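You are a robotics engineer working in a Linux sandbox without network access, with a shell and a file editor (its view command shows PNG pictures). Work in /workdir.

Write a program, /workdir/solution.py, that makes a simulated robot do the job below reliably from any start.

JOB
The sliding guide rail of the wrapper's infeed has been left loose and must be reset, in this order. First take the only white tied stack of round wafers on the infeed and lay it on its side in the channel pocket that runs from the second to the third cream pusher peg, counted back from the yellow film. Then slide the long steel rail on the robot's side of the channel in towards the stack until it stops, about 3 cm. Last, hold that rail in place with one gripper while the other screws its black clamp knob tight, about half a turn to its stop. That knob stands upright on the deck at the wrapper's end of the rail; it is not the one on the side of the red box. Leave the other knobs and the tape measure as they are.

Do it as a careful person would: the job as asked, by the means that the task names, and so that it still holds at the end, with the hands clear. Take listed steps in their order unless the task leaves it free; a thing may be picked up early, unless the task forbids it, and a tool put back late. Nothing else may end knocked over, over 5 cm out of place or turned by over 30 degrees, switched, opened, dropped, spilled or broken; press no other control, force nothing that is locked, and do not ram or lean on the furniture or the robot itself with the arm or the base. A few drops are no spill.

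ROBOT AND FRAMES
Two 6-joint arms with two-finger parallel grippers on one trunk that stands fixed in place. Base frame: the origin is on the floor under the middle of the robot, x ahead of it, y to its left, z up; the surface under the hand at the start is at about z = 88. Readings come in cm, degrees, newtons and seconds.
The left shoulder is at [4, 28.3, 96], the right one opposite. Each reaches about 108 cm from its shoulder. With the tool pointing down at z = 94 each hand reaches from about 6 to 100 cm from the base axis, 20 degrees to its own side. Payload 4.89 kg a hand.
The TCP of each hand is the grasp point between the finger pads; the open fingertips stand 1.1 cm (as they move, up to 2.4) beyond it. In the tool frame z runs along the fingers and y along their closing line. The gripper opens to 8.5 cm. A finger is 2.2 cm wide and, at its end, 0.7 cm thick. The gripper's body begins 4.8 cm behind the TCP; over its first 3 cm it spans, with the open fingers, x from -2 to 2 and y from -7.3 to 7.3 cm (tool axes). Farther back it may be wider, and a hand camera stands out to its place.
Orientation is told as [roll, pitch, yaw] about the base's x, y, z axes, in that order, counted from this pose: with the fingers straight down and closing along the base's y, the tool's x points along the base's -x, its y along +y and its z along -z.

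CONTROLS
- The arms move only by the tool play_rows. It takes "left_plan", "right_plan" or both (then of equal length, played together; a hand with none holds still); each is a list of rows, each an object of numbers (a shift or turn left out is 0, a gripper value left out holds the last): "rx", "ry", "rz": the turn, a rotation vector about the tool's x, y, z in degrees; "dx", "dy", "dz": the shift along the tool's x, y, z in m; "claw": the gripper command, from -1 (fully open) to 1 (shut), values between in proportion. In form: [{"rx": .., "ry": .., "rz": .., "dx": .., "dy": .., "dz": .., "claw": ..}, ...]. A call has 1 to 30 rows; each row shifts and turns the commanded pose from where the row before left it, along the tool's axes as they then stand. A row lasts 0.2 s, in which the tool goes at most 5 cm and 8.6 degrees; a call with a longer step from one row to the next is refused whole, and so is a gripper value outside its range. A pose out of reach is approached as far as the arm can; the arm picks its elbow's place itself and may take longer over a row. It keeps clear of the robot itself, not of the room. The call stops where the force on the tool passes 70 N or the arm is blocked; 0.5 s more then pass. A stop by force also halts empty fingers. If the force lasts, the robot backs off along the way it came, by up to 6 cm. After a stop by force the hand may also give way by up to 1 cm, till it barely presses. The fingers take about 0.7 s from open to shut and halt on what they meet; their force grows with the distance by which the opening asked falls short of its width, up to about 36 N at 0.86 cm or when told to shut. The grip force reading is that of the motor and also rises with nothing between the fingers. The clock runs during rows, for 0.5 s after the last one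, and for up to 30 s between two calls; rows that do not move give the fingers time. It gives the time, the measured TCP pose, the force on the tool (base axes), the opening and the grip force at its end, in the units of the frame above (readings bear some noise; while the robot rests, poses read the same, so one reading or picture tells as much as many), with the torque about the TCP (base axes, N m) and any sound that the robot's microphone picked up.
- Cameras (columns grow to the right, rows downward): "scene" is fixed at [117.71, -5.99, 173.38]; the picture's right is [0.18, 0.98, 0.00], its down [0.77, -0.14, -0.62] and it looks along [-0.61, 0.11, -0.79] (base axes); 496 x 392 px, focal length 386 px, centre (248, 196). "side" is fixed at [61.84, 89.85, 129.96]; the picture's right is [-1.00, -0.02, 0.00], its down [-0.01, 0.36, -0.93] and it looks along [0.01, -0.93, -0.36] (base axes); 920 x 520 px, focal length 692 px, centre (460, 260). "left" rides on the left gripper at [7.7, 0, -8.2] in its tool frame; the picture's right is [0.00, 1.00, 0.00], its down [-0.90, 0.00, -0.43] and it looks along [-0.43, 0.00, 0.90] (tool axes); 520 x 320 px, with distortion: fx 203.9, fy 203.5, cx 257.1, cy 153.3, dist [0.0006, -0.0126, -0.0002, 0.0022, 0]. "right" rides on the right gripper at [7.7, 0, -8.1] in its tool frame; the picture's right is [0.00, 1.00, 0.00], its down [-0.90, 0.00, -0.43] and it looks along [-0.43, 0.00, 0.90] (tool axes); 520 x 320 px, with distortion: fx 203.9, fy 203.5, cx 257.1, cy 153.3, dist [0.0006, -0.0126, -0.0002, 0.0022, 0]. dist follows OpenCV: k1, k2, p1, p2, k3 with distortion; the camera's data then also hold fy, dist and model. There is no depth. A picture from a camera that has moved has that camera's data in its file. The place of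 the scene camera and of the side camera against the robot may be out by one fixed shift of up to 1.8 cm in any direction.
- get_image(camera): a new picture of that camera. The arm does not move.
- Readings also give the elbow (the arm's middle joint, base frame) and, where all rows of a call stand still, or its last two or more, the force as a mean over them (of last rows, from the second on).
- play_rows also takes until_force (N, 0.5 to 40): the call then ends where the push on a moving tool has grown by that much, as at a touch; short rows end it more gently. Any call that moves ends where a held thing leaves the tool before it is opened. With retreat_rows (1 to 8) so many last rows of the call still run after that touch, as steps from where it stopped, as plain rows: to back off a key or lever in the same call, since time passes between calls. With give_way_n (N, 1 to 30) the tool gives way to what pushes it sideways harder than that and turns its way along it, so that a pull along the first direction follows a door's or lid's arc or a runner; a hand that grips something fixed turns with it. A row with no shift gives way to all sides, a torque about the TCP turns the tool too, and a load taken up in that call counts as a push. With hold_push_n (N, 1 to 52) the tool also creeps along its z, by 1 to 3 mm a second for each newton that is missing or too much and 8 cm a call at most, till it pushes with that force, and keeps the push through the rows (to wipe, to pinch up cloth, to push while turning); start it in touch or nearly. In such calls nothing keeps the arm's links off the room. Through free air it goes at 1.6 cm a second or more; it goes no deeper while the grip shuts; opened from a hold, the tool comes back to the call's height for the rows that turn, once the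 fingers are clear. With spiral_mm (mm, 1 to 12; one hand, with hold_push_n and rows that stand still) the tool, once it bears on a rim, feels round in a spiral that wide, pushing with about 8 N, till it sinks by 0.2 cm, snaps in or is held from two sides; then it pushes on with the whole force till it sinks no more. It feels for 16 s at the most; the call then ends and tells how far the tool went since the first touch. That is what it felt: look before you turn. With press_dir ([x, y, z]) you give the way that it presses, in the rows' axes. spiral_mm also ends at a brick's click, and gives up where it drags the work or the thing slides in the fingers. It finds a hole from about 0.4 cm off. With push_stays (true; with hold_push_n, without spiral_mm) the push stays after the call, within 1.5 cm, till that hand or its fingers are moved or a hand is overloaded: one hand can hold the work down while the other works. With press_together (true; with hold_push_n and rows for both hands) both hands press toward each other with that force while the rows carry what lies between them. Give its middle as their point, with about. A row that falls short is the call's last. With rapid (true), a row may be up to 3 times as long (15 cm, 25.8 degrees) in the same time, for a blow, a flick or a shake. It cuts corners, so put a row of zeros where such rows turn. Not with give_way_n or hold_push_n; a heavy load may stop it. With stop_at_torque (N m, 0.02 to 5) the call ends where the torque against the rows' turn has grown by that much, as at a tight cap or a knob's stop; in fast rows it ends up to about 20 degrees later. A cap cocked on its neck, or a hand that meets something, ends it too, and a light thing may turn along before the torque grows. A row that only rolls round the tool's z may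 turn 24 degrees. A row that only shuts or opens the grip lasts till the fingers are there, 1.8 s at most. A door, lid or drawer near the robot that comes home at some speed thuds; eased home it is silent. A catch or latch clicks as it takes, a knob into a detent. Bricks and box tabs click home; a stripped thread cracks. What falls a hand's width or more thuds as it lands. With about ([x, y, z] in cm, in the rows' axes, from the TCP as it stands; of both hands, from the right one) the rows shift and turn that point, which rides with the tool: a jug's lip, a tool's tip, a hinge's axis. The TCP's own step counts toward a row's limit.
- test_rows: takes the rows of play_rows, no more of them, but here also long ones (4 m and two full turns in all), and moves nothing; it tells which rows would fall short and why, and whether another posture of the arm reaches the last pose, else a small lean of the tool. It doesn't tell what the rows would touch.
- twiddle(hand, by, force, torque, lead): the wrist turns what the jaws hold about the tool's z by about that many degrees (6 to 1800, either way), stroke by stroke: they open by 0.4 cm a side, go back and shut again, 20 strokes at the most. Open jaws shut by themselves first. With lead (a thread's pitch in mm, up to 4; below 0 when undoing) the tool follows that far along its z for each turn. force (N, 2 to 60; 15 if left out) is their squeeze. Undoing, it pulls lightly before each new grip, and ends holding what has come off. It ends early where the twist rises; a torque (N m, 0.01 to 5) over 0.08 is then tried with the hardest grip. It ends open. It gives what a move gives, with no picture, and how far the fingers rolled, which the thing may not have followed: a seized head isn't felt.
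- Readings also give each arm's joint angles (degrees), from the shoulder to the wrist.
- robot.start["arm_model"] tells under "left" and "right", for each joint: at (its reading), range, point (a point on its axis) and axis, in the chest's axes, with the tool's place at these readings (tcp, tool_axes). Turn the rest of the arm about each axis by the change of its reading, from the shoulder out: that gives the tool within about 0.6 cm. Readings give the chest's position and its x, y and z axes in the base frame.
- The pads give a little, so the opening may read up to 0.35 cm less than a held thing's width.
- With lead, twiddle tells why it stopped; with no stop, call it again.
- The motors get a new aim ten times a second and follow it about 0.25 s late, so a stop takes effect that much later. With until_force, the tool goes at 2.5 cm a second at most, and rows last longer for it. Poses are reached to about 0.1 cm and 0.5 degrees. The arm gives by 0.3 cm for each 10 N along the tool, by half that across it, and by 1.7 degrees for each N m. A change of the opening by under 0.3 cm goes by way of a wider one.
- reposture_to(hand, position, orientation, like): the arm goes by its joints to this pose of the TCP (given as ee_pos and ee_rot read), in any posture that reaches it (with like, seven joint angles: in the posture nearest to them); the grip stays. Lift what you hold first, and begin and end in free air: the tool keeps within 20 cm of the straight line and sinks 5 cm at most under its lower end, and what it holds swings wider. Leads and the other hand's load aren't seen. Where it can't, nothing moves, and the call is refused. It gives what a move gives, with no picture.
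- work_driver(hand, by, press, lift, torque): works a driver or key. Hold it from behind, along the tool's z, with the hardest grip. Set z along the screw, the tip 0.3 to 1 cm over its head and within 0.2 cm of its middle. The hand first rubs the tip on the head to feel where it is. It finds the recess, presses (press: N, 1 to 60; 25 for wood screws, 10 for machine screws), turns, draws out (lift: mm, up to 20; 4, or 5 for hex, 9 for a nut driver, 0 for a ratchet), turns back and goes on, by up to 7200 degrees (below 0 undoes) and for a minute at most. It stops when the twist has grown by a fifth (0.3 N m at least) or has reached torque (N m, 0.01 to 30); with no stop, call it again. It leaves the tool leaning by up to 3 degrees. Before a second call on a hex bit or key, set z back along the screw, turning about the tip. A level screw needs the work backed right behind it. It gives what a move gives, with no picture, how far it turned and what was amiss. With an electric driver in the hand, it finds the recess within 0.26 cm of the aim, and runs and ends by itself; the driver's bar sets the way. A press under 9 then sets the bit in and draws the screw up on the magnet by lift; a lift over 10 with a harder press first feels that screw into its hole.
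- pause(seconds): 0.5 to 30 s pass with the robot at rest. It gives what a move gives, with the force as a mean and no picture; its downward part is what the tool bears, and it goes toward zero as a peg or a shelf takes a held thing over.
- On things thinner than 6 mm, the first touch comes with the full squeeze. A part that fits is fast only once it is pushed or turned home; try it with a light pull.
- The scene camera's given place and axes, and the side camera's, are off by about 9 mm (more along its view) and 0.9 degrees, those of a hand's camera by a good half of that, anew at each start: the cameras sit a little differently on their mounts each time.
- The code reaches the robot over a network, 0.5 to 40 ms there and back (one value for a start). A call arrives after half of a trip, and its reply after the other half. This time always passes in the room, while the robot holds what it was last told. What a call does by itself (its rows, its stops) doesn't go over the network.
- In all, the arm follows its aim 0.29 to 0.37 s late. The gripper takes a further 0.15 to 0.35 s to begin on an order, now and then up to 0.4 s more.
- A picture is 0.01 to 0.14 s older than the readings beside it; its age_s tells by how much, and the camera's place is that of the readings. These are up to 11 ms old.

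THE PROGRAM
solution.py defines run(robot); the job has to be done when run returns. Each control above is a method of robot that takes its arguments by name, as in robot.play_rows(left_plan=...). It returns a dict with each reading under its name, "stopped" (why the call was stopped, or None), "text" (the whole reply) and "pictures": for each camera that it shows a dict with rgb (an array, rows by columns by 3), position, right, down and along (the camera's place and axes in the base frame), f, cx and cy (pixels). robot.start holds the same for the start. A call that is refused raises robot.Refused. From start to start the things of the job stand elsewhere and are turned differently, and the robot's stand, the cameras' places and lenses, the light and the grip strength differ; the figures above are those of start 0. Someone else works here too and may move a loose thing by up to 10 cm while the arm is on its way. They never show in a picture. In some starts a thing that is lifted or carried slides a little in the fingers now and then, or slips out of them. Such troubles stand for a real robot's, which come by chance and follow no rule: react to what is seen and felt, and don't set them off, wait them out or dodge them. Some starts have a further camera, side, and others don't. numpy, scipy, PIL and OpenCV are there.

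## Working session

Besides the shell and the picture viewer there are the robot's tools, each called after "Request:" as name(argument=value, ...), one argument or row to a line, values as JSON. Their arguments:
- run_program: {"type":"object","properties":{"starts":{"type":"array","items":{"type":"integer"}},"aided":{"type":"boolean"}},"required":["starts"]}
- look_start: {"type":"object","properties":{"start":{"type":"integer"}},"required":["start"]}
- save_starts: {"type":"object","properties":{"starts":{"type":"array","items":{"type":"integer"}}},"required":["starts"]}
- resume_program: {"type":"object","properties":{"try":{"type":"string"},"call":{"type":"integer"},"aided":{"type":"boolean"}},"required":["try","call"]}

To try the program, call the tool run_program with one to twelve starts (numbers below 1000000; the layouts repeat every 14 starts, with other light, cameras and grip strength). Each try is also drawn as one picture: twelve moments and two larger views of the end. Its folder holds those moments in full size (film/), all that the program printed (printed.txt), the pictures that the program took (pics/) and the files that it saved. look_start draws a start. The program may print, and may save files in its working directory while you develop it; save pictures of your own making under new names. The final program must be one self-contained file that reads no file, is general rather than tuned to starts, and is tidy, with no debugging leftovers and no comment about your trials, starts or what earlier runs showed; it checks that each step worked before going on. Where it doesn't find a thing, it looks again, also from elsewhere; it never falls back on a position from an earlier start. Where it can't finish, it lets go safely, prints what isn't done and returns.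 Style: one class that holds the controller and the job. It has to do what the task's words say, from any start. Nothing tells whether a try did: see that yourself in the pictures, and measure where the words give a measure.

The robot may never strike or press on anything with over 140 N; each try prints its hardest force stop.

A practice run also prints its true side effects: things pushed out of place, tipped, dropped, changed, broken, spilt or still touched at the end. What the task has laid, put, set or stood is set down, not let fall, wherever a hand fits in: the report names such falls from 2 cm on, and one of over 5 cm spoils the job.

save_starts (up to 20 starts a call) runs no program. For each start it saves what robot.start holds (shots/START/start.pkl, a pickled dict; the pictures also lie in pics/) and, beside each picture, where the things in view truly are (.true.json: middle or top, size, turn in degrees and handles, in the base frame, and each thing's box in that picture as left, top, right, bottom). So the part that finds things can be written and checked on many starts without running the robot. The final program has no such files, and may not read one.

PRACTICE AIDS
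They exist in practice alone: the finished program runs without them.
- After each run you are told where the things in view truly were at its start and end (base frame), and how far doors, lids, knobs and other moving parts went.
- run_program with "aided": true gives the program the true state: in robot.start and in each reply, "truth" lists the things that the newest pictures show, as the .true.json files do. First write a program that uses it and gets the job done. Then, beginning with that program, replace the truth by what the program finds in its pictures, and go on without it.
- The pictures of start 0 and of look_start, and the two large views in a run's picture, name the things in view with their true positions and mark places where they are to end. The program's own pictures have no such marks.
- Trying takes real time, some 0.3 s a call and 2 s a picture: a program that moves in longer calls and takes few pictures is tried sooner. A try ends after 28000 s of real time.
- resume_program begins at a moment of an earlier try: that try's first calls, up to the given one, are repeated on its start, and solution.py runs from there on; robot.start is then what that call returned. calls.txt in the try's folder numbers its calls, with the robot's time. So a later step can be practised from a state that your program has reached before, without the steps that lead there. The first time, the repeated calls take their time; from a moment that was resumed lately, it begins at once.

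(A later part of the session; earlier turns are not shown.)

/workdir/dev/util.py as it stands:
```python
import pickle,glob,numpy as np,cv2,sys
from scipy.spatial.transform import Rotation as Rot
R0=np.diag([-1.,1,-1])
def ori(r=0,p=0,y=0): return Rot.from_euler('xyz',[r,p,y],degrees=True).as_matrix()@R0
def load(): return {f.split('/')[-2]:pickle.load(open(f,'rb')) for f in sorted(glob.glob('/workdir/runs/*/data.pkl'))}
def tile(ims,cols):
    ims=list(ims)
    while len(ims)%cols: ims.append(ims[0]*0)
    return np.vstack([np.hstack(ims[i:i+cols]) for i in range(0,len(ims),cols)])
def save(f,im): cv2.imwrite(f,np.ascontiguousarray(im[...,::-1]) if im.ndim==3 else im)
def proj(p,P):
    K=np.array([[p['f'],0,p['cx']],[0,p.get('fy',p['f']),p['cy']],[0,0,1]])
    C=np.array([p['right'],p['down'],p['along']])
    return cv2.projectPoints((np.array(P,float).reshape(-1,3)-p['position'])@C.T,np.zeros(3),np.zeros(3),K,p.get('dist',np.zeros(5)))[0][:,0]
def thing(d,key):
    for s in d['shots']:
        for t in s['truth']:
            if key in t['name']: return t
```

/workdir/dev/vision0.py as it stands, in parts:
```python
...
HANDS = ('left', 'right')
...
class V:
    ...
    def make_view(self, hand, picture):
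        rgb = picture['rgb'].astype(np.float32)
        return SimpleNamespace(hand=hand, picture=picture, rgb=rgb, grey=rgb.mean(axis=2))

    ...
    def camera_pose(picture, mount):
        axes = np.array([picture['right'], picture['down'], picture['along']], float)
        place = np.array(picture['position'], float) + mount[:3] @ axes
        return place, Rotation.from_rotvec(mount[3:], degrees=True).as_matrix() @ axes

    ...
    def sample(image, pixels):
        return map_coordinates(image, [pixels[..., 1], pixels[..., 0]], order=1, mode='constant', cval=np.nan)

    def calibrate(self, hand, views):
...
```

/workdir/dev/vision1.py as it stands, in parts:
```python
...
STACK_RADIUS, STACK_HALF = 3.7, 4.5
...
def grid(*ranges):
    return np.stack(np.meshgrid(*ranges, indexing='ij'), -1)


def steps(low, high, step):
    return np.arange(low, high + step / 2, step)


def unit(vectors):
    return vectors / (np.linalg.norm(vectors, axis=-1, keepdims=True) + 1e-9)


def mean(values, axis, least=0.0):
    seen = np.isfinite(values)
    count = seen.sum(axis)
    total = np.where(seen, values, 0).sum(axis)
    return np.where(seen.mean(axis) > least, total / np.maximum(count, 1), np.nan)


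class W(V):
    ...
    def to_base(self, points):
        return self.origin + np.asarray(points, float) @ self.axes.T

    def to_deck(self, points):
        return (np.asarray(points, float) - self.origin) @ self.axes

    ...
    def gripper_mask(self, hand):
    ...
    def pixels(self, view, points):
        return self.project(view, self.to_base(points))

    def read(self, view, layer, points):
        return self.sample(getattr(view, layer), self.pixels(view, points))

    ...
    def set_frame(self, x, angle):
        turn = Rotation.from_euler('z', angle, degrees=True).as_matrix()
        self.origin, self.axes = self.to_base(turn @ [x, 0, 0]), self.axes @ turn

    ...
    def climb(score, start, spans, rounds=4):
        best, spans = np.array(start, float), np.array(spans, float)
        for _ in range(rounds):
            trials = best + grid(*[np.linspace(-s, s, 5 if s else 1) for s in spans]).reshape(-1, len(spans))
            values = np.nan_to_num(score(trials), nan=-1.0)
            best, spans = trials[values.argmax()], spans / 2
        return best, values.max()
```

```bash
cd /workdir && cat dev/vision1.py && cat /tmp/t.py && cat dev/e5.py && ls dev runs
```

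```text
from vision0 import *

DECK_Z = 88.0
RAIL_WIDTH, RAIL_HEIGHT = 6.5, 4.5
SLOT_HALF = 0.7
PEG_PITCH, PEG_HEIGHT = 21.5, 3.8
KNOB_HEIGHT, KNOB_LOBES = 3.6, 7
STACK_RADIUS, STACK_HALF = 3.7, 4.5
UP = np.array([0.0, 0.0, 1.0])


def grid(*ranges):
    return np.stack(np.meshgrid(*ranges, indexing='ij'), -1)


def steps(low, high, step):
    return np.arange(low, high + step / 2, step)


def unit(vectors):
    return vectors / (np.linalg.norm(vectors, axis=-1, keepdims=True) + 1e-9)


def mean(values, axis, least=0.0):
    seen = np.isfinite(values)
    count = seen.sum(axis)
    total = np.where(seen, values, 0).sum(axis)
    return np.where(seen.mean(axis) > least, total / np.maximum(count, 1), np.nan)


class W(V):
    origin, axes = np.array([0, 0, DECK_Z]), np.eye(3)

    def to_base(self, points):
        return self.origin + np.asarray(points, float) @ self.axes.T

    def to_deck(self, points):
        return (np.asarray(points, float) - self.origin) @ self.axes

    def prepare(self, view):
        """Feature maps; NaN where the gripper is."""
        hand = view.hand
        level = np.log(view.grey + 10)
        fine = cv2.GaussianBlur(level, (0, 0), 0.6) - cv2.GaussianBlur(level, (0, 0), 2.5)
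        slope = cv2.Sobel(fine, -1, 1, 0, scale=0.125) + 1j * cv2.Sobel(fine, -1, 0, 1, scale=0.125)
        blur = lambda image: cv2.GaussianBlur(np.ascontiguousarray(image, np.float32), (0, 0), 1.2)
        ribs = (blur((slope ** 2).real) + 1j * blur((slope ** 2).imag)) / (blur(abs(slope) ** 2) + 0.012 ** 2)
        colour = np.log(view.rgb + 10)
        free = np.where(self.hidden[hand], np.nan, 1).astype(np.float32)
        view.level, view.ribs = level * free, ribs * free
        view.cream = (colour[..., 1] - 0.25 * colour[..., 0] - 0.75 * colour[..., 2]) * free
        view.eye = self.camera_pose(view.picture, self.mounts[hand])[0]
        return view

    def gripper_mask(self, hand):
        picture = self.state['pictures'][hand]
        tcp, tool = self.measured(hand)
        place, axes = self.camera_pose(picture, self.mounts[hand])
        mask = np.zeros(picture['rgb'].shape[:2], np.uint8)
        parts = [[(x, side * y, z) for x in (-1.1, 1.1) for y, z in part] for side in (1, -1)
                 for part in (((4.1, 0.9), (5.2, 0.9), (5.7, 0.2), (5.9, -3.2), (4.1, -3.2)),
                              ((4.4, -2.9), (7.8, -3.3), (7.8, -6.0), (2.2, -6.0)),
                              ((0, -4.7), (2.6, -4.7), (3.5, -6.0), (0, -6.0)))]
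        for part in parts:
            pixels = self.lens(picture, (tcp + np.array(part) * [1.3, 1, 1] @ tool.T - place) @ axes.T)
            cv2.fillConvexPoly(mask, cv2.convexHull(pixels.round().astype(np.int32)), 1)
        return cv2.dilate(mask, np.ones((7, 7), np.uint8)) > 0

    def pixels(self, view, points):
        return self.project(view, self.to_base(points))

    def read(self, view, layer, points):
        return self.sample(getattr(view, layer), self.pixels(view, points))

    def find_slot(self, views, reach, angles, span):
        """Dark slot."""
        best = None
        xs, ys = steps(*reach, 0.1), steps(*span, 1.0)
        for angle in angles:
            points = grid(xs, ys, [0.0])[:, :, 0] @ Rotation.from_euler('z', angle, degrees=True).as_matrix().T
            votes = []
            for view in views:
                level = self.read(view, 'level', points)
                step = np.minimum(level[:-24] - level[6:-18], level[24:] - level[6:-18] + 0.2)
                votes.append(step.clip(-0.2, 0.9))
            score = np.nan_to_num(mean(np.hstack(votes), 1, 0.15))
            if best is None or score.max() > best[0]:
                edge = mean(np.hstack([np.diff(self.read(v, 'level', points[score.argmax():][:8]), axis=0) for v in views]), 1)
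                weight = np.maximum(0.5 * np.nanmin(edge) - np.nan_to_num(edge), 0) + 1e-9
                x = xs[score.argmax()] + 0.05 + 0.1 * weight @ np.arange(7) / weight.sum()
                best = score.max(), x + SLOT_HALF, angle
        return best

    def set_frame(self, x, angle):
        turn = Rotation.from_euler('z', angle, degrees=True).as_matrix()
        self.origin, self.axes = self.to_base(turn @ [x, 0, 0]), self.axes @ turn

    def peg_score(self, views, feet):
        body = feet[..., None, :] + np.linspace(0.25, 1, 6)[:, None] * UP * PEG_HEIGHT
        scores = []
        for view in views:
            side = unit(np.cross(UP, feet - self.to_deck(view.eye)))[..., None, :] * 0.95
            cream = [self.read(view, 'cream', body + k * side) for k in (0, 1, -1)]
            tint = ((cream[0] - np.maximum(cream[1], cream[2])) / 0.06).clip(-1, 1)
            top = body[..., -1:, :]
            inner = self.read(view, 'level', top + grid([-0.25, 0.25], [-0.15, 0.15], [0]).reshape(-1, 3))
            outer = self.read(view, 'level', top + [[0.9, 0, 0], [0, 0.7, 0], [0, -0.7, 0], [-0.9, 0, 0]])
            shine = ((inner.mean(-1)[..., None] - outer) / 0.4).clip(-1, 1)
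            scores.append(0.6 * tint.mean(-1) + 0.4 * shine.mean(-1))
        return mean(np.array(scores), 0)

    def find_rail(self, views, span):
        xs = steps(-16.5, -2.5, 0.05)
        points = grid(xs, steps(*span, 1.0), [RAIL_HEIGHT])[:, :, 0]
        edges = []
        for view in views:
            level = self.read(view, 'level', points)
            edges.append(np.minimum(abs(level[4:] - level[:-4]), 0.15))
        edge = np.nan_to_num(mean(np.hstack(edges), 1))
        edge = np.convolve(edge, np.hanning(9) / 4, 'same')
        width = round(RAIL_WIDTH / 0.05)
        score = np.sqrt(edge[width:] * edge[:-width])
        return xs[2 + width + score.argmax()], score.max() / np.median(score), edge

    def knob_score(self, views, poses):
        """poses: x, y, phase."""
        around = np.linspace(0, 2 * np.pi, 6 * KNOB_LOBES, endpoint=False)
        radius = 1.77 + 0.15 * np.cos(KNOB_LOBES * around)
        normal = around + np.arctan2(0.15 * KNOB_LOBES * np.sin(KNOB_LOBES * around), radius)
        phase = np.radians(poses[..., 2:3])
        centre = np.concatenate([poses[..., :2], np.full_like(phase, KNOB_HEIGHT)], -1)[..., None, :]
        ray = lambda angle: np.stack([np.cos(angle + phase), np.sin(angle + phase), 0 * (angle + phase)], -1)
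        rim, out = centre + radius[:, None] * ray(around), 0.14 * ray(normal)
        scores = []
        for view in views:
            edge = self.read(view, 'level', rim + out) - self.read(view, 'level', rim - out)
            face = self.read(view, 'level', centre + np.where(np.arange(len(around)) % 3, 1.25, 0.5)[:, None] * ray(around))
            rough = np.minimum(abs(face - face.mean(-1, keepdims=True)) / 0.3, 1)
            scores.append(np.tanh(edge / 0.25).mean(-1) - rough.mean(-1))
        return mean(np.array(scores), 0)

    def stack_score(self, views, poses):
        """poses: x, y, z, yaw, pitch."""
        yaw, pitch = np.radians(poses[..., 3]), np.radians(poses[..., 4])
        axis = np.stack([np.cos(yaw) * np.cos(pitch), np.sin(yaw) * np.cos(pitch), np.sin(pitch)], -1)[..., None, None, :]
        centre = poses[..., None, None, :3]
        length = np.r_[-1.2, np.linspace(-0.9, 0.9, 9), 1.2][:, None, None] * STACK_HALF
        sweep = np.radians(np.linspace(-56, 56, 5))[:, None]
        scores = []
        for view in views:
            sight = self.to_deck(view.eye) - centre
            side = unit(np.cross(axis, sight))
            front = np.cross(side, axis)
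            skin = self.pixels(view, centre + length * axis + STACK_RADIUS * (np.cos(sweep) * front + np.sin(sweep) * side))
            tangent = unit(np.gradient(skin, axis=-2)) @ [1, 1j]
            across = -tangent.conj() ** 2
            ribs = (self.sample(view.ribs, skin) * across).real
            graze = STACK_RADIUS / (sight * front).sum(-1, keepdims=True)
            outward = graze * front + np.sqrt(1 - np.minimum(graze, 1) ** 2) * side * np.array([[-1], [1]])
            inner, outer, beyond = (self.pixels(view, centre + length[1:-1] * axis + (STACK_RADIUS + k) * outward)
                                    for k in (-0.3, 0.2, 0.8))
            beside = (self.sample(view.ribs, beyond) * across[..., 1:-1, 2:3]).real
            edge = np.tanh((self.sample(view.level, inner) - self.sample(view.level, outer)) / 0.25)
            scores.append(mean(ribs[..., 1:-1, :], (-1, -2), 0.7) - 0.4 * mean(ribs[..., [0, -1], :].clip(0), (-1, -2))
                          - 0.6 * mean(beside.clip(0), (-1, -2)) + 0.3 * mean(edge, (-1, -2)))
        return mean(np.array(scores), 0)

    @staticmethod
    def climb(score, start, spans, rounds=4):
        best, spans = np.array(start, float), np.array(spans, float)
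        for _ in range(rounds):
            trials = best + grid(*[np.linspace(-s, s, 5 if s else 1) for s in spans]).reshape(-1, len(spans))
            values = np.nan_to_num(score(trials), nan=-1.0)
            best, spans = trials[values.argmax()], spans / 2
        return best, values.max()
sys_path=__import__('sys').path.insert(0,'/workdir/dev')
from util import *
from vision1 import *
import time
np.set_printoptions(precision=2,suppress=True,linewidth=200)
D=load(); out=[]
for name,d in list(D.items()):
  v=W(d['start']); views={(s['cam'],s['tag']):v.make_view(s['cam'],s['pic']) for s in d['shots']}
  for h in HANDS: v.calibrate(h,[views[h,t] for t in 'ABC']+[v.make_view(h,d['start']['pictures'][h])])
  v.hidden={h:v.gripper_mask(h) for h in HANDS}
  for w in views.values(): v.prepare(w)
  k=np.array(thing(d,'head clamp')['centre']); xc=thing(d,'pocket')['top'][0]; st=thing(d,'stack')
  g=lambda *a:[views[{'l':'left','r':'right'}[x[0]],x[1]] for x in a]
  t0=time.time()
  s,x,a=v.find_slot(g('lA','lB','rA','rB'),(55,100),steps(-10,10,1),(-45,55)); v.set_frame(x,a); e0=v.origin[0]-xc
  s2,x,a2=v.find_slot(g('lC','rC','rA'),(-3,4),steps(-1,1,0.1),(-45,55)); v.set_frame(x,a2)
  print(name,'slot %.2f %.2f %.1f | %.2f %.2f %.2f'%(s,e0,a,s2,v.origin[0]-xc,a+a2),end=' ')
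  ys=steps(-70,60,0.1); sc=v.peg_score(g('lC','rC','rA','rB','lA','lB'),grid([0],ys,[0])[0,:,0])
  pk=[np.nanmax(sc[abs(ys-(k[1]+y))<0.6]) for y in (-6,15.5,37,58.5)]
  m=np.abs((ys-k[1]+6+10.75)%21.5-10.75)>2
  print('pegs',np.array(pk),'other %.2f'%np.nanmax(sc[m&(ys>k[1]-12)]),end=' ')
  for vs in (g('lC','rC','rA','rB','lA','lB'),g('rC','rA','rB'),g('lC','lA','lB')):
    b,_=v.climb(lambda t:mean(v.peg_score(vs,t[:,None]+np.arange(5)[:,None]*[0,21.5,0]),1),[0,k[1]-6,0],[.6,.6,1],5); print(v.to_base(b)-[xc,k[1]-6,88],end=' ')
  r=v.find_rail(g('lC','rC'),(-30,40)); print('rail %.2f %.1f'%(r[0]+v.origin[0]-xc,r[1]))
  G=grid(steps(-22,-13,.25),steps(-60,-10,.25),steps(0,51,12.86)).reshape(-1,3); sc=np.nan_to_num(v.knob_score(g('rA','rB'),G),nan=-1)
  b=G[sc.argmax()]; far=np.linalg.norm(G[:,:2]-b[:2],axis=1)>2
  print('    knob',v.to_base([*b[:2],0])[:2]-k[:2],'%.2f/%.2f'%(sc.max(),sc[far].max()),end=' ')
  for w in ('rD','rE'):
    b2,s=v.climb(lambda t:v.knob_score(g(w),t),b,[.4,.4,20],5); print(v.to_base([*b2[:2],0])[:2]-k[:2],'%.1f %.2f'%(b2[2],s),end=' ')
  t1=time.time()
  G=grid(steps(-4.5,1.5,1.5),steps(-35,60,1.5),[3.7],steps(0,165,15),[0]).reshape(-1,5); 
  for vs in (g('lA','lB','rA','rB'),g('lC','rC')):
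    sc=np.nan_to_num(v.stack_score(vs,G),nan=-1); b=G[sc.argmax()]; far=np.linalg.norm(G[:,:2]-b[:2],axis=1)>7
    print('stack',v.to_base(b[:3])[:2]-st['centre'][:2],'%.2f/%.2f'%(sc.max(),sc[far].max()),end=' ')
  for w in (['lC'],['lD'],['lC','lD']):
    b2,s=v.climb(lambda t:v.stack_score(g(*w),t),b,[1.2,1.2,0,12,0],5); print(v.to_base(b2[:3])[:2]-st['centre'][:2],'%.1f %.2f'%((b2[3]-st['yaw']+90)%180-90,s),end=' ')
  print('%.1f %.1f'%(t1-t0,time.time()-t1))
def run(robot):
    d = Dev(robot)
    out = {'start': {k: v for k, v in robot.start.items()}, 'shots': []}
    truth = {}
    def shot(cam, tag):
        r = robot.get_image(camera=cam)
        for t in r['truth']:
            truth[t['name']] = t
        out['shots'].append(dict(tag=tag, cam=cam, pic=r['pictures'][cam], truth=r['truth'], state={k: v for k, v in d.s.items() if k not in ('pictures', 'truth')}))
    def go(**t):
        d.go(**t)
        d.s = robot.pause(seconds=0.5)
    go(left=([66, 35, 113], ori()), right=([66, -15, 113], ori()))
    shot('left', 'A'); shot('right', 'A')
    go(left=([66, 13, 113], ori()), right=([66, -33, 113], ori()))
    shot('left', 'B'); shot('right', 'B')
    st = truth['fanned tied wafer stack']; k = np.array(truth['head clamp knob']['centre'])
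    c = np.array(st['centre']); xc = k[0] + 17.2
    go(left=([c[0] - 1, c[1], 106], ori()), right=([xc - 3, k[1] + 24, 105], ori()))
    shot('left', 'C'); shot('right', 'C')
    st = truth['fanned tied wafer stack']; c = np.array(st['centre'])
    yaw = (st['yaw'] + 80) % 180 - 80
    R = ori(0, 0, yaw)
    if abs(yaw) > 60:
        R = Rot.from_rotvec([0, -np.radians(20), 0]).as_matrix() @ R
    go(left=(c - R[:, 2] * 11, R), right=([k[0] + 3, k[1], 100], ori()))
    shot('left', 'D'); shot('right', 'D')
    go(left=([xc - 8, k[1] + 45, 102], ori(0, 0, 90)), right=([k[0], k[1], 98], ori(0, 0, 90)))
    shot('left', 'E'); shot('right', 'E')
    pickle.dump(out, open('data.pkl', 'wb'))
dev:
base.py
e1.py
e2.py
e3.py
e4.py
e5.py
mont.py
util.py
vision0.py
vision1.py

runs:
002_start0
003_start0
004_start0
005_start0
006_start1
006_start2
006_start3
006_start4
006_start5
006_start6
006_start7
```

View /workdir/start0/pics/000_side.png

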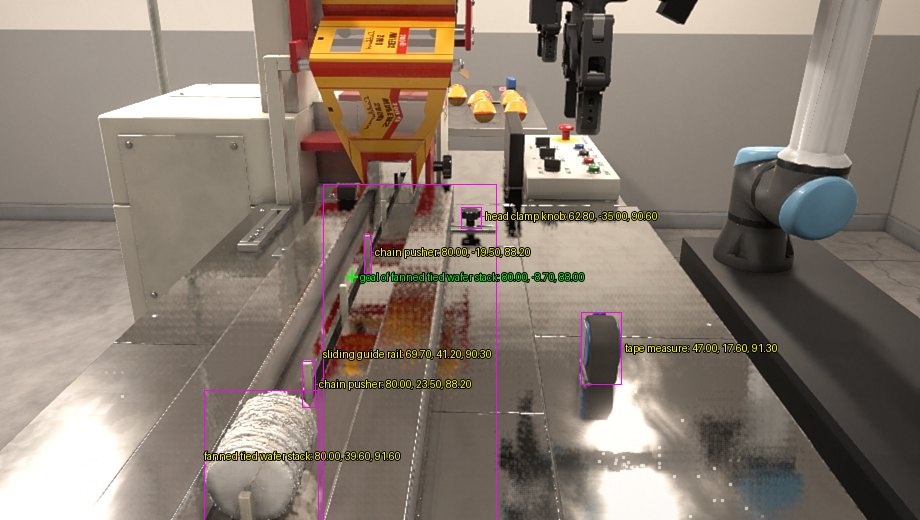

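```bash
cd /workdir && python /tmp/t.py; cat > /tmp/v.py <<'E'
import sys; sys.path.insert(0,'/workdir/dev')
from util import *
D=load()
ims=[]
for n in ('006_start2','006_start4','006_start1'):
    for s in D[n]['shots']:
        if (s['cam'],s['tag']) in (('left','C'),('left','D'),('right','B')): ims.append(s['pic']['rgb'])
save('/tmp/m.png',tile(ims,3))
E
python /tmp/v.py
```

```text
006_start1 slot 0.46 0.06 0.0 | 0.62 0.10 -0.00 pegs [0.56 0.55 0.63 0.69] other 0.34 [ 0.1   0.15 -0.09] [ 0.01 -0.06  0.03] [ 0.19  0.28 -0.22] rail -6.85 2.6
    knob [0.05 0.  ] 0.11/0.04 [ 0.01 -0.02] 28.9 0.28 [-0.07 -0.08] 29.6 0.26 stack [1.7 1.7] 0.52/0.23 stack [0.2 0.2] 0.65/0.32 [0.13 0.09] -4.4 0.71 [0.43 0.54] 1.2 0.65 [0.28 0.16] -2.1 0.63 6.5 2.2
006_start2 slot 0.45 -0.09 0.0 | 0.65 0.05 -0.00 pegs [0.4  0.71 0.73 0.77] other 0.22 [ 0.02  0.11 -0.16] [ 0.09  0.11 -0.19] [-0.08  0.11 -0.09] rail -6.90 2.8
    knob [  2.5  -16.75] 0.31/0.18 [  2.63 -16.29] 0.1 -0.10 [  1.73 -17.52] -13.0 -1.00 stack [ 1.95 -0.4 ] 0.30/0.29 stack [ 0.45 -0.4 ] 0.33/0.31 [1.05 0.16] 20.1 0.38 [ 0.64 -0.14] 11.5 0.43 [ 0.68 -0.14] 11.5 0.38 6.3 1.6
006_start3 slot 0.52 -0.04 0.0 | 0.63 0.04 -0.10 pegs [0.48 0.79 0.82 0.79] other 0.56 [-0.02  0.02 -0.28] [ 0.1   0.15 -0.12] [-0.07  0.06 -0.09] rail -6.86 2.1
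    knob [0.18 0.28] 0.13/0.11 [ 0.   -0.06] 29.5 0.40 [-0.02 -0.2 ] 27.6 0.64 stack [0.01 2.2 ] 0.45/0.23 stack [0.  0.7] 0.60/0.36 [ 0.19 -0.12] 1.1 0.83 [0.04 0.06] 1.5 0.62 [0.04 0.03] 2.2 0.71 5.3 1.7
006_start4 slot 0.61 0.04 0.0 | 0.72 0.11 0.10 pegs [0.62 0.66 0.49 0.63] other 0.26 [ 0.15 -0.09 -0.22] [ 0.3  -0.24 -0.22] [ 0.1   0.06 -0.25] rail -6.94 2.6
    knob [  3.41 -17.52] 0.37/0.14 [  3.49 -17.86] 43.8 -0.38 [  2.64 -18.3 ] -13.0 -1.00 stack [ 0.42 28.  ] 0.22/0.22 stack [1.95 8.5 ] 0.37/0.35 [1.73 8.5 ] 3.0 0.46 [1.73 8.54] -5.2 0.32 [1.73 8.5 ] 3.0 0.46 5.1 1.9
006_start5 slot 0.62 -0.12 0.0 | 0.71 0.04 -0.20 pegs [0.59 0.55 0.46 0.55] other 0.10 [-0.06 -0.   -0.22] [-0.08 -0.15 -0.19] [-0.25  0.21 -0.22] rail -6.91 2.2
    knob [-0.16  0.31] 0.13/0.12 [ 0.04 -0.  ] 32.6 0.40 [ 0.1  -0.25] 28.8 0.73 stack [ 0.61 -0.4 ] 0.29/0.19 stack [0.64 8.6 ] 0.31/0.30 [0.9 8. ] 0.0 0.40 [1.2  8.18] 7.1 0.38 [1.13 8.19] 4.9 0.37 5.7 2.0
006_start6 slot 0.68 0.09 0.0 | 0.74 0.11 -0.20 pegs [0.47 0.67 0.66 0.69] other 0.19 [ 0.01  0.11 -0.16] [ 0.12  0.07 -0.22] [-0.16  0.13 -0.16] rail -6.89 2.4
    knob [ -0.13 -14.94] 0.11/0.09 [ -0.62 -14.89] -12.1 -0.11 [ -0.91 -15.71] -25.9 -1.00 stack [-4.23  9.92] 0.27/0.26 stack [ 0.23 -0.6 ] 0.53/0.40 [0.08 0.04] 1.9 0.80 [-0.11 -0.3 ] -5.6 0.67 [0.01 0.04] 1.1 0.67 5.4 1.9
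006_start7 slot 0.77 -0.01 0.0 | 0.76 -0.04 -0.00 pegs [0.74 0.64 0.55 0.66] other 0.11 [ 0.07  0.15 -0.31] [ 0.05  0.02 -0.09] [ 0.05  0.34 -0.25] rail -6.94 2.5
    knob [-0.09  0.25] 0.24/0.10 [-0.06  0.02] 32.3 0.42 [ 0.02 -0.31] 28.6 0.36 stack [-0.04  0.9 ] 0.53/0.22 stack [-0.04 -0.6 ] 0.49/0.35 [0.14 0.11] 3.0 0.68 [-0.34 -0.23] -7.1 0.67 [-0.34 -0.07] -8.6 0.61 5.7 2.0
```

View /tmp/m.png

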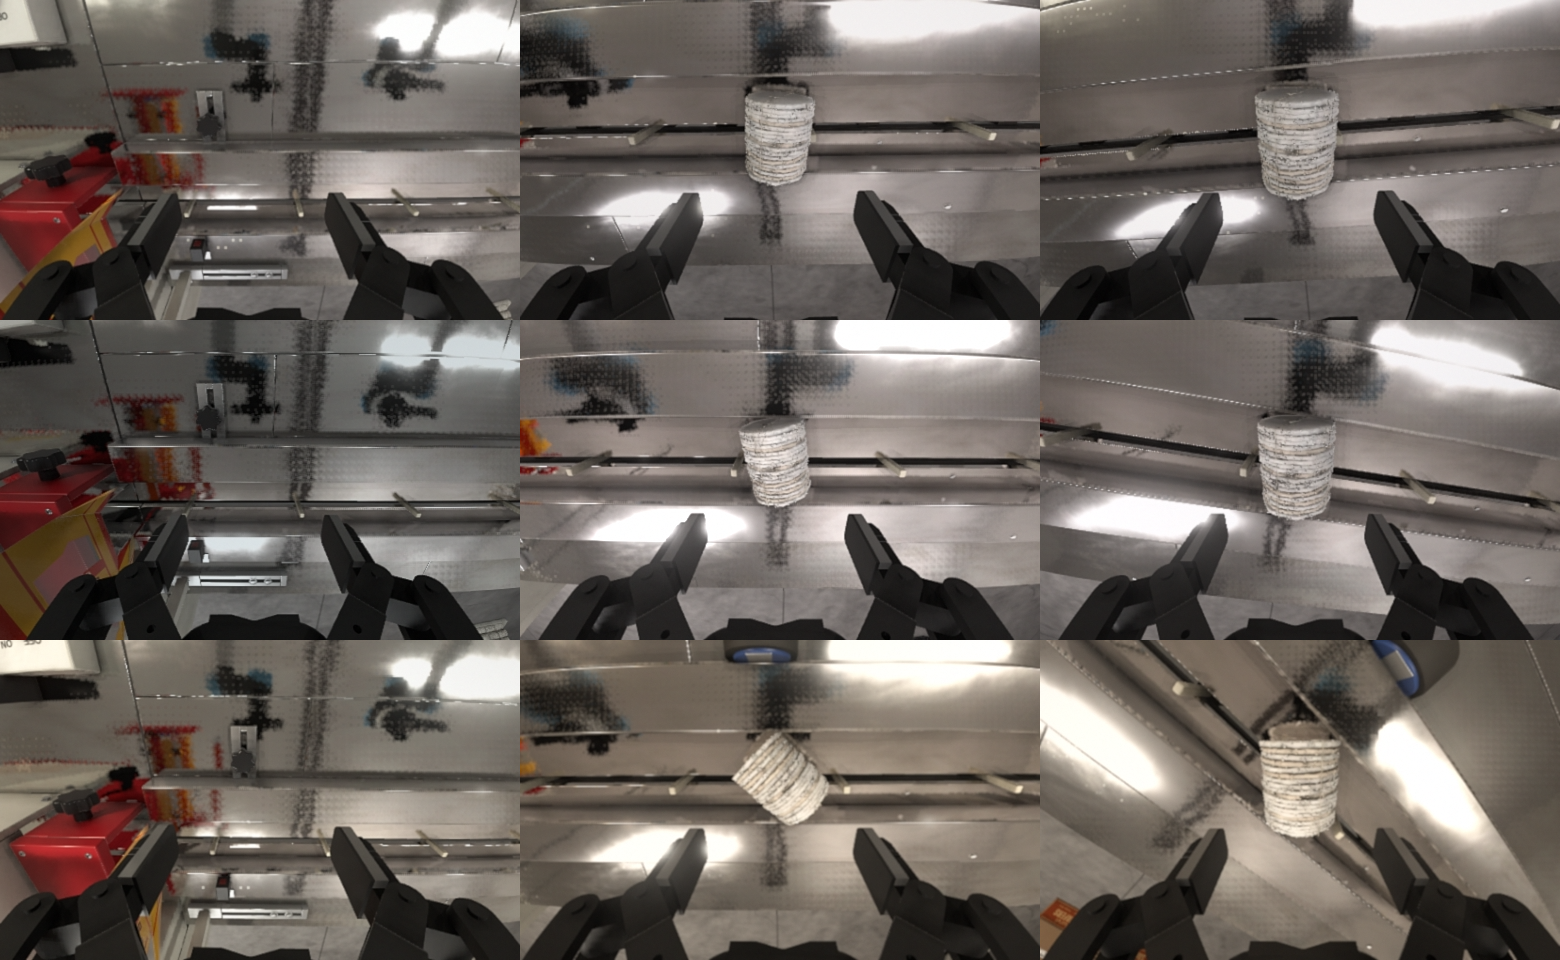

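```bash
cd /workdir && cat > /tmp/v.py <<'E'
import sys; sys.path.insert(0,'/workdir/dev')
from util import *
D=load()
for n,d in D.items():
    st=thing(d,'stack'); print(n,st['centre'],st['yaw'],st.get('size'),thing(d,'head clamp')['centre'])
ims=[]
for n,tag in (('006_start2','C'),('006_start4','A'),('006_start6','C'),('006_start3','B')):
    for s in D[n]['shots']:
        if (s['cam'],s['tag'])==('left',tag):
            rgb=s['pic']['rgb']; g=np.log(rgb.astype(np.float32).mean(2)+10)
            g=cv2.GaussianBlur(g,(0,0),0.5)
            k=cv2.getStructuringElement(cv2.MORPH_ELLIPSE,(5,5))
            cl=cv2.morphologyEx(g,cv2.MORPH_CLOSE,k)
            bh=cv2.GaussianBlur(np.minimum(cl-g,0.15),(0,0),2)
            br=((cl-np.median(g))/0.5).clip(0,1)
            f=(bh/0.06).clip(0,1)
            to=lambda a:np.repeat((a*255).astype(np.uint8)[...,None],3,2)
            ims+=[rgb[20:240],to(f)[20:240],to(f*br)[20:240]]
save('/tmp/m.png',tile(ims,3))
E
python /tmp/v.py
```

```text
006_start1 [83.4, 36.8, 91.8] -134.0 [9.0, 7.4, 7.4] [67.8, -35.0, 90.6]
006_start2 [84.6, 35.9, 91.7] -4.0 [9.0, 7.4, 7.4] [67.8, -40.0, 90.6]
006_start3 [83.6, 37.8, 91.7] 93.0 [9.0, 7.4, 7.4] [67.8, -35.0, 90.6]
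006_start4 [78.1, 24.0, 91.7] 9.0 [9.0, 7.4, 7.4] [62.8, -40.0, 90.6]
006_start5 [79.5, 19.4, 91.7] 0.0 [9.0, 7.4, 7.4] [62.8, -45.0, 90.6]
006_start6 [80.0, 34.6, 91.6] -90.0 [9.0, 7.4, 7.4] [62.8, -40.0, 90.6]
006_start7 [75.0, 34.6, 91.6] -90.0 [9.0, 7.4, 7.4] [57.8, -40.0, 90.6]
```

View /tmp/m.png

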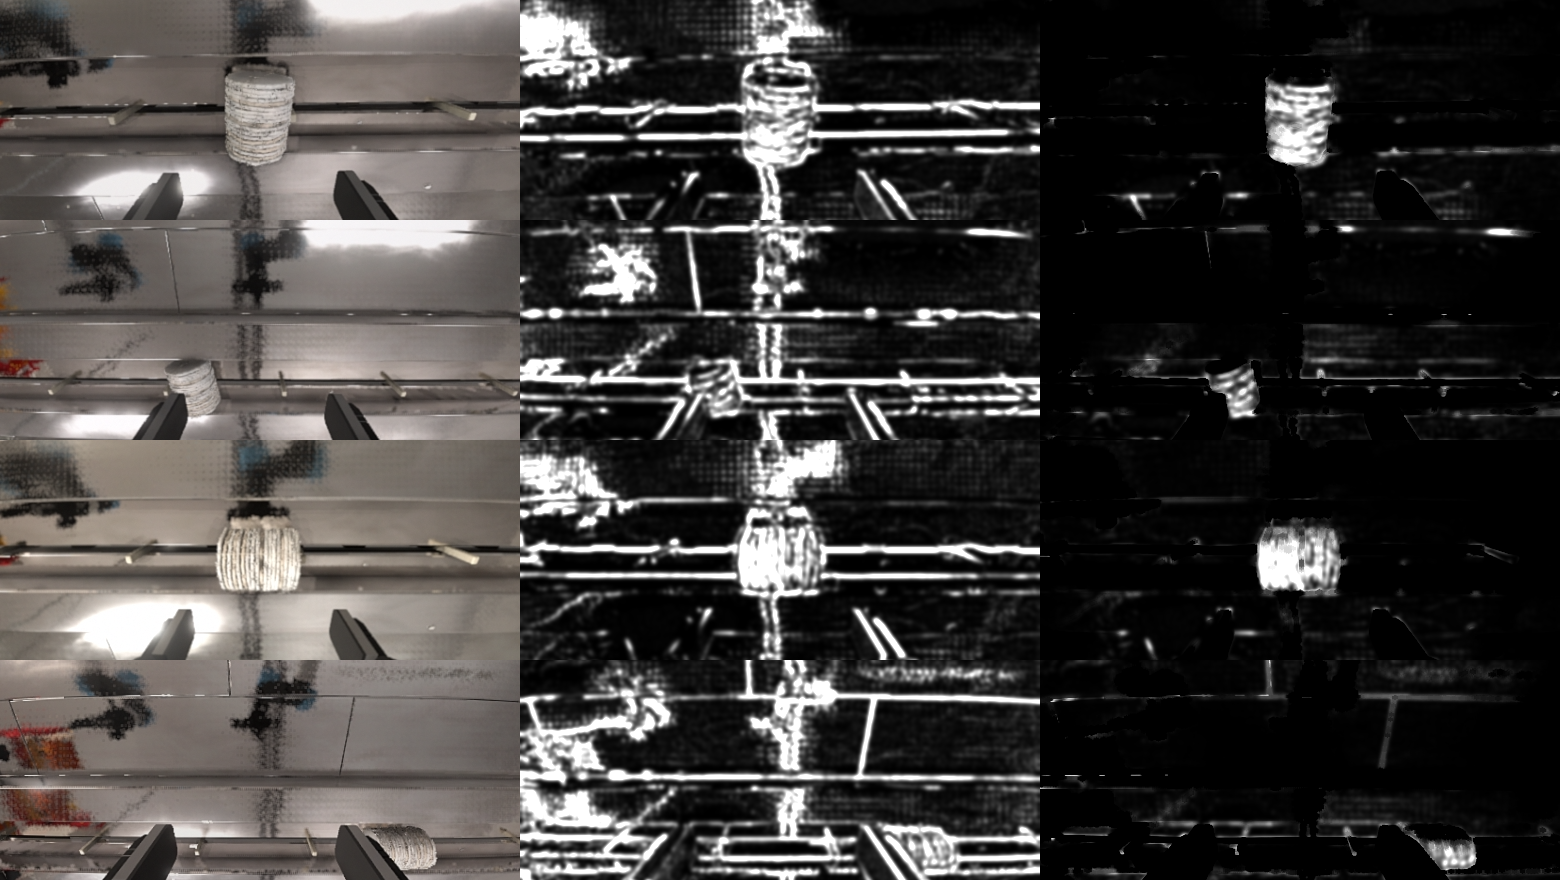

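```bash
cd /workdir && cat > /tmp/v.py <<'E'
import sys; sys.path.insert(0,'/workdir/dev')
from util import *
D=load()
ims=[]
for n in ('006_start1','006_start5'):
    for s in D[n]['shots']:
        if (s['cam'],s['tag']) in (('right','C'),('right','D')): ims.append(s['pic']['rgb'])
    sc=D[n]['start']['pictures']['scene']['rgb']; ims.append(cv2.resize(sc[110:330,0:358],(520,320)))
save('/tmp/m.png',tile(ims,3))
E
python /tmp/v.py
```

```text
(no output)
```

View /tmp/m.png

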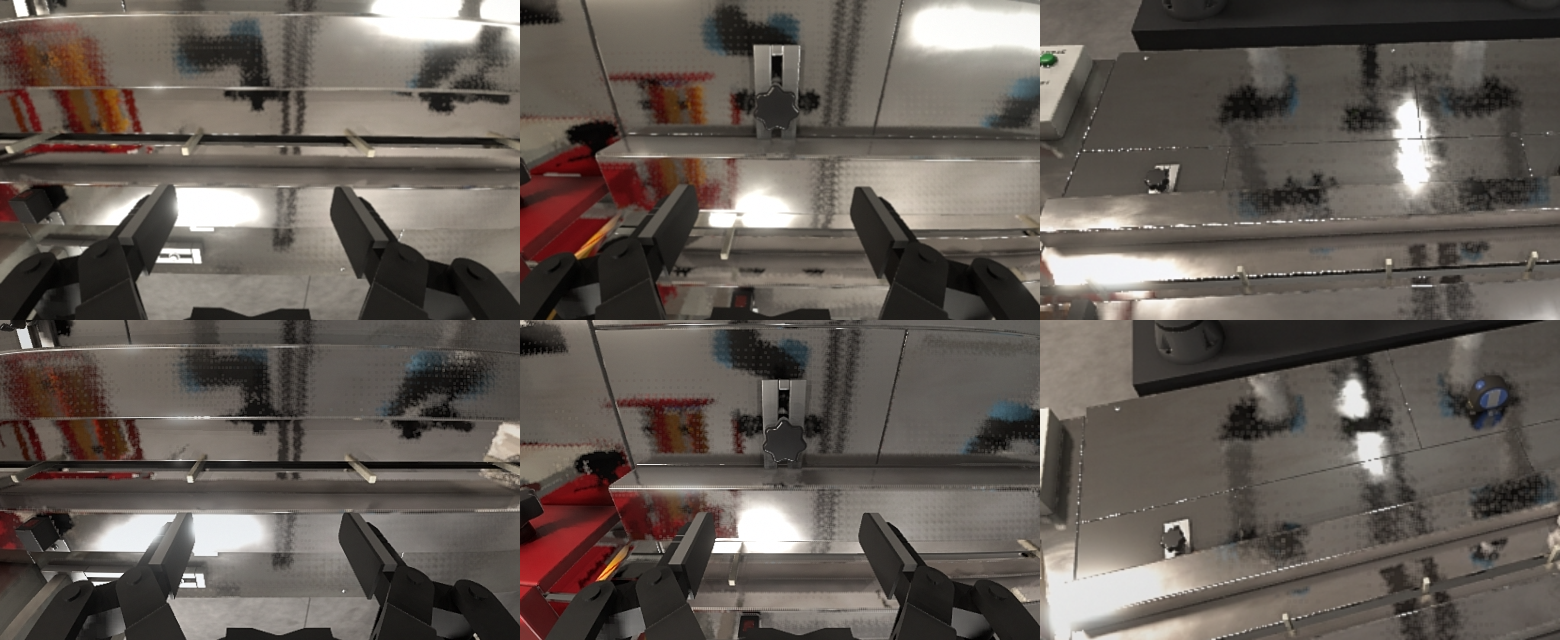

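```bash
cd /workdir && cat > dev/vision2.py <<'E'
from vision1 import *

class X(W):
    def prepare(self, view):
        W.prepare(self, view)
        level = cv2.GaussianBlur(np.log(view.grey + 10), (0, 0), 0.5)
        crest = cv2.morphologyEx(level, cv2.MORPH_CLOSE, cv2.getStructuringElement(cv2.MORPH_ELLIPSE, (5, 5)))
        grooves = cv2.GaussianBlur(np.minimum(crest - level, 0.15), (0, 0), 2)
        free = np.where(self.hidden[view.hand], np.nan, 1).astype(np.float32)
        view.wafer = (grooves / 0.05).clip(0, 1) * ((crest - np.nanmedian(level * free)) / 0.4).clip(0, 1) * free
        return view

    def stack_score(self, views, poses, parts=False):
        yaw, pitch = np.radians(poses[..., 3]), np.radians(poses[..., 4])
        axis = np.stack([np.cos(yaw) * np.cos(pitch), np.sin(yaw) * np.cos(pitch), np.sin(pitch)], -1)[..., None, None, :]
        centre = poses[..., None, None, :3]
        along = np.linspace(-0.9, 0.9, 9)[:, None, None] * STACK_HALF * axis
        ends = np.array([-1, 1])[:, None, None] * axis
        sweep = np.radians(np.linspace(-57, 57, 7))[:, None]
        scores = []
        for view in views:
            sight = self.to_deck(view.eye) - centre
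            side = unit(np.cross(axis, sight))
            front = np.cross(side, axis)
            arc = centre + STACK_RADIUS * (np.cos(sweep) * front + np.sin(sweep) * side)
            skin = self.pixels(view, arc + along)
            across = -(unit(np.gradient(skin, axis=-2)) @ [1, -1j]) ** 2
            wafer = self.sample(view.wafer, skin)
            ribs = (self.sample(view.ribs, skin) * across).real
            graze = STACK_RADIUS / (sight * front).sum(-1, keepdims=True)
            flanks = graze * front + np.sqrt(1 - np.minimum(graze, 1) ** 2) * side * np.array([[-1], [1]])
            ps = [mean(wafer, (-1, -2), 0.7), mean(wafer * ribs, (-1, -2))]
            for rim, out in ((centre + along + STACK_RADIUS * flanks, flanks), (arc + STACK_HALF * ends, ends)):
                step = self.read(view, 'level', rim - 0.25 * out) - self.read(view, 'level', rim + 0.25 * out)
                ps += [mean(np.tanh(step / 0.3), (-1, -2)), mean(self.read(view, 'wafer', rim + 0.6 * out), (-1, -2))]
            scores.append(np.array(ps))
        if parts: return mean(np.array(scores), 0)
        return mean(np.array([np.tensordot(self.WT, s, 1) for s in scores]), 0)
    WT = np.array([0.4, 0.4, 0.25, -0.25, 0.25, -0.25])

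    def rays(self, view, pixels):
        p = view.picture
        K = np.array([[p['f'], 0, p['cx']], [0, p.get('fy', p['f']), p['cy']], [0, 0, 1]])
        flat = cv2.undistortPoints(pixels[:, None].astype(float), K, np.array(p.get('dist', np.zeros(5)), float))[:, 0]
        return np.c_[flat, np.ones(len(flat))] @ self.camera_pose(p, self.mounts[view.hand])[1] @ self.axes

    def film_points(self, view):
        r, g, b = np.moveaxis(view.rgb + 1, 2, 0)
        yellow = (b < 0.4 * r) & (g > 0.55 * r) & (g < 0.95 * r) & (r > 70)
        yellow = cv2.morphologyEx(yellow.astype(np.uint8), cv2.MORPH_OPEN, np.ones((3, 3), np.uint8))
        px = np.argwhere(yellow)[:, ::-1]
        if not len(px): return np.zeros((0, 3))
        rays, eye = self.rays(view, px), self.to_deck(view.eye)
        rays = rays[rays[:, 0] > 0.1]
        return eye - rays * eye[0] / rays[:, :1]
E
cat > /tmp/t2.py <<'E'
sys_path=__import__('sys').path.insert(0,'/workdir/dev')
from util import *
from vision2 import *
import time
np.set_printoptions(precision=2,suppress=True,linewidth=200)
D=load(); out=[]
for name,d in list(D.items()):
  v=X(d['start']); views={(s['cam'],s['tag']):v.make_view(s['cam'],s['pic']) for s in d['shots']}
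  for h in HANDS: v.calibrate(h,[views[h,t] for t in 'ABC']+[v.make_view(h,d['start']['pictures'][h])])
  v.hidden={h:v.gripper_mask(h) for h in HANDS}
  for w in views.values(): v.prepare(w)
  k=np.array(thing(d,'head clamp')['centre']); xc=thing(d,'pocket')['top'][0]; st=thing(d,'stack')
  g=lambda *a:[views[{'l':'left','r':'right'}[x[0]],x[1]] for x in a]
  v.set_frame(xc,0)
  print(name,end=' ')
  G=grid(steps(-4.5,1.5,1.5),steps(-35,60,1.5),[3.7],steps(0,165,15),[0]).reshape(-1,5); 
  for vs in (g('lA','lB','rA','rB'),g('lC','rC')):
    sc=np.nan_to_num(v.stack_score(vs,G),nan=-1); b=G[sc.argmax()]; far=np.linalg.norm(G[:,:2]-b[:2],axis=1)>7
    print('stack',v.to_base(b[:3])[:2]-st['centre'][:2],'%.2f/%.2f'%(sc.max(),sc[far].max()),end=' ')
  for w in (['lC'],['lD'],['lC','lD']):
    b2,s=v.climb(lambda t:v.stack_score(g(*w),t),b,[1.2,1.2,0,12,0],5); print(v.to_base(b2[:3])[:2]-st['centre'][:2],'%.1f %.2f'%((b2[3]-st['yaw']+90)%180-90,s),end=' ')
  print(v.stack_score(g('lC'),b2,True))
  print('    film',end=' ')
  for w in ('rA','rB','rC','rD'):
    P=v.film_points(g(w)[0]); Q=P[P[:,2]>6]
    print(w,len(P),len(Q),np.percentile(Q[:,1]-k[1],[10,50,90,99]) if len(Q) else '',np.percentile(Q[:,2],[90]) if len(Q) else '',end=' ')
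  print()
E
python /tmp/t2.py
```

```text
006_start1 stack [0.1 0.2] 0.62/0.16 stack [0.1 0.2] 0.76/0.17 [0.14 0.09] -2.1 0.78 [0.06 0.2 ] -0.6 0.79 [0.06 0.16] -0.6 0.78 [0.6  0.34 0.79 0.05 0.86 0.06]
    film rA 1556 923 [-23.36 -17.64  -9.57  -8.1 ] [13.31] rB 766 307 [-11.97 -10.88  -9.46  -9.02] [19.16] rC 963 0   rD 915 32 [-20.52 -20.35 -20.19 -20.12] [10.88] 
006_start2 stack [ 0.4 -0.4] 0.36/0.11 stack [ 0.4 -0.4] 0.47/0.16 [-0.01 -0.06] 0.6 0.89 [-0.05 -0.02] -0.1 0.90 [-0.05 -0.02] -0.1 0.89 [0.77 0.44 0.91 0.03 0.82 0.09]
    film rA 1792 1425 [-15.49  -9.17  -7.02  -6.37] [18.35] rB 2023 1583 [-24.12 -22.06 -18.91 -16.49] [18.5] rC 688 0   rD 513 0   
006_start3 stack [1.4 0.7] 0.38/0.15 stack [-0.1  0.7] 0.65/0.16 [ 0.16 -0.01] 1.1 0.97 [ 0.05 -0.2 ] -0.8 0.85 [ 0.12 -0.01] 0.8 0.90 [0.87 0.63 0.64 0.01 0.81 0.  ]
    film rA 1652 1150 [-24.08 -15.47  -8.55  -7.43] [16.72] rB 436 59 [-19.98 -10.07  -9.66  -9.51] [18.64] rC 527 9 [1.38 1.56 1.74 1.82] [10.8] rD 625 0   
006_start4 stack [ 0.4 -0.5] 0.43/0.13 stack [ 0.4 -0.5] 0.49/0.17 [-0.09 -0.05] 0.0 0.87 [-0.09  0.06] 1.5 0.85 [-0.09  0.03] 1.1 0.86 [0.73 0.45 0.8  0.03 0.87 0.04]
    film rA 1323 1259 [-8.83 -5.42 -1.    0.12] [23.04] rB 4441 3951 [-26.7  -22.09 -16.98 -10.53] [21.79] rC 372 0   rD 178 0   
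006_start5 stack [ 0.5 -0.4] 0.53/0.15 stack [ 0.5 -0.4] 0.44/0.15 [-0.03  0.09] 1.1 0.78 [-0.03  0.09] 1.9 0.75 [-0.03  0.09] 1.5 0.76 [0.79 0.43 0.65 0.01 0.63 0.12]
    film rA 320 78 [-6.61 -5.5  -4.46 -4.18] [15.34] rB 1682 948 [-29.16 -24.43  -9.55  -8.53] [23.79] rC 432 0   rD 502 0   
006_start6 stack [1.5 2.4] 0.21/0.12 stack [ 0.  -0.6] 0.53/0.20 [0.15 0.  ] 0.8 0.81 [-0.08  0.  ] -1.9 0.68 [0.11 0.  ] 0.0 0.74 [0.77 0.55 0.52 0.16 0.78 0.03]
    film rA 862 756 [-7.03 -4.84 -1.78 -0.78] [20.83] rB 3283 2385 [-30.32 -25.63 -20.89 -18.08] [14.46] rC 600 0   rD 559 0   
006_start7 stack [ 0.  -0.6] 0.39/0.20 stack [ 0.  -0.6] 0.37/0.18 [ 0.26 -0.15] -9.8 0.51 [-0.04 -0.26] -17.2 0.48 [ 0.08 -0.19] -9.8 0.50 [0.56 0.34 0.07 0.05 0.45 0.03]
    film rA 389 173 [-4.86 -3.62 -2.41 -1.13] [17.26] rB 4590 2254 [-28.61  -9.92  -8.2   -6.66] [23.14] rC 332 0   rD 344 0   
```

```bash
cd /workdir && cat > /tmp/v.py <<'E'
import sys; sys.path.insert(0,'/workdir/dev')
from util import *
D=load()
ims=[]
for n,c,t in (('006_start7','left','C'),('006_start7','left','D'),('006_start7','right','B'),('006_start4','right','A'),('006_start4','right','B'),('006_start3','right','A')):
    for s in D[n]['shots']:
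        if (s['cam'],s['tag'])==(c,t): ims.append(s['pic']['rgb'])
save('/tmp/m.png',tile(ims,3))
E
python /tmp/v.py
```

```text
(no output)
```

View /tmp/m.png

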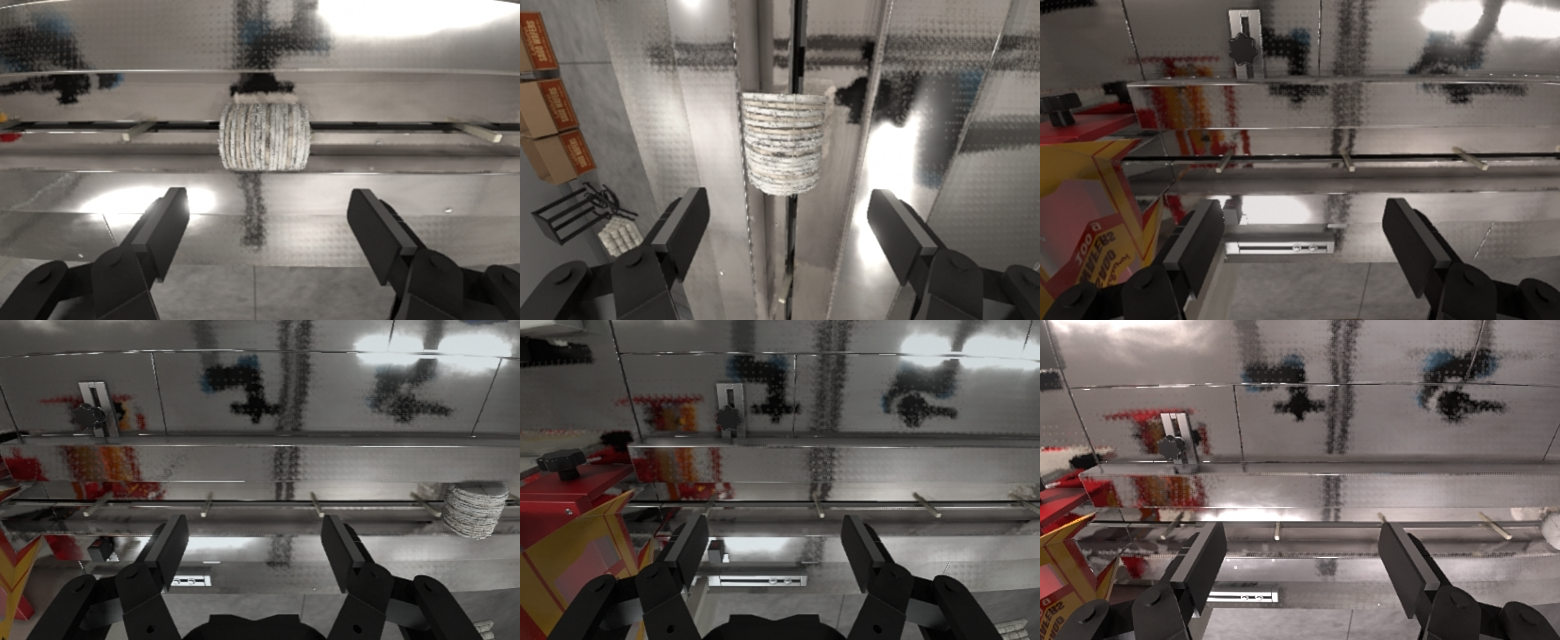

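```bash
cd /workdir && cat > /tmp/v.py <<'E'
import sys,json; sys.path.insert(0,'/workdir/dev')
from util import *
ims=[]
for n in range(20):
    s=pickle.load(open(f'shots/{n}/start.pkl','rb'))
    tr={}
    for f in glob.glob(f'shots/{n}/pics/*.true.json'):
        j=json.load(open(f))
        for t in (j if isinstance(j,list) else j.get('things',[])): tr[t['name']]=t
    k=[t for nm,t in tr.items() if 'head' in nm]
    st=[t for nm,t in tr.items() if 'stack' in nm and 'goal' not in nm]
    tp=[t for nm,t in tr.items() if 'tape' in nm]
    print(n,k[0]['centre'][:2] if k else None,(st[0].get('centre'),st[0].get('yaw')) if st else None,tp[0]['centre'][:2] if tp else None,np.round(s['pictures']['side']['position']) if 'side' in s['pictures'] else '', np.round(s['right_ee_pos']))
E
python /tmp/v.py; ls shots/0/pics
```

```text
000_left.json
000_left.png
000_left.true.json
000_right.json
000_right.png
000_right.true.json
000_scene.json
000_scene.png
000_scene.true.json
000_side.json
000_side.png
000_side.true.jsonTraceback (most recent call last):
  File "/tmp/v.py", line 13, in <module>
    print(n,k[0]['centre'][:2] if k else None,(st[0].get('centre'),st[0].get('yaw')) if st else None,tp[0]['centre'][:2] if tp else None,np.round(s['pictures']['side']['position']) if 'side' in s['pictures'] else '', np.round(s['right_ee_pos']))
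            ~~~~^^^^^^^^^^
KeyError: 'centre'
```

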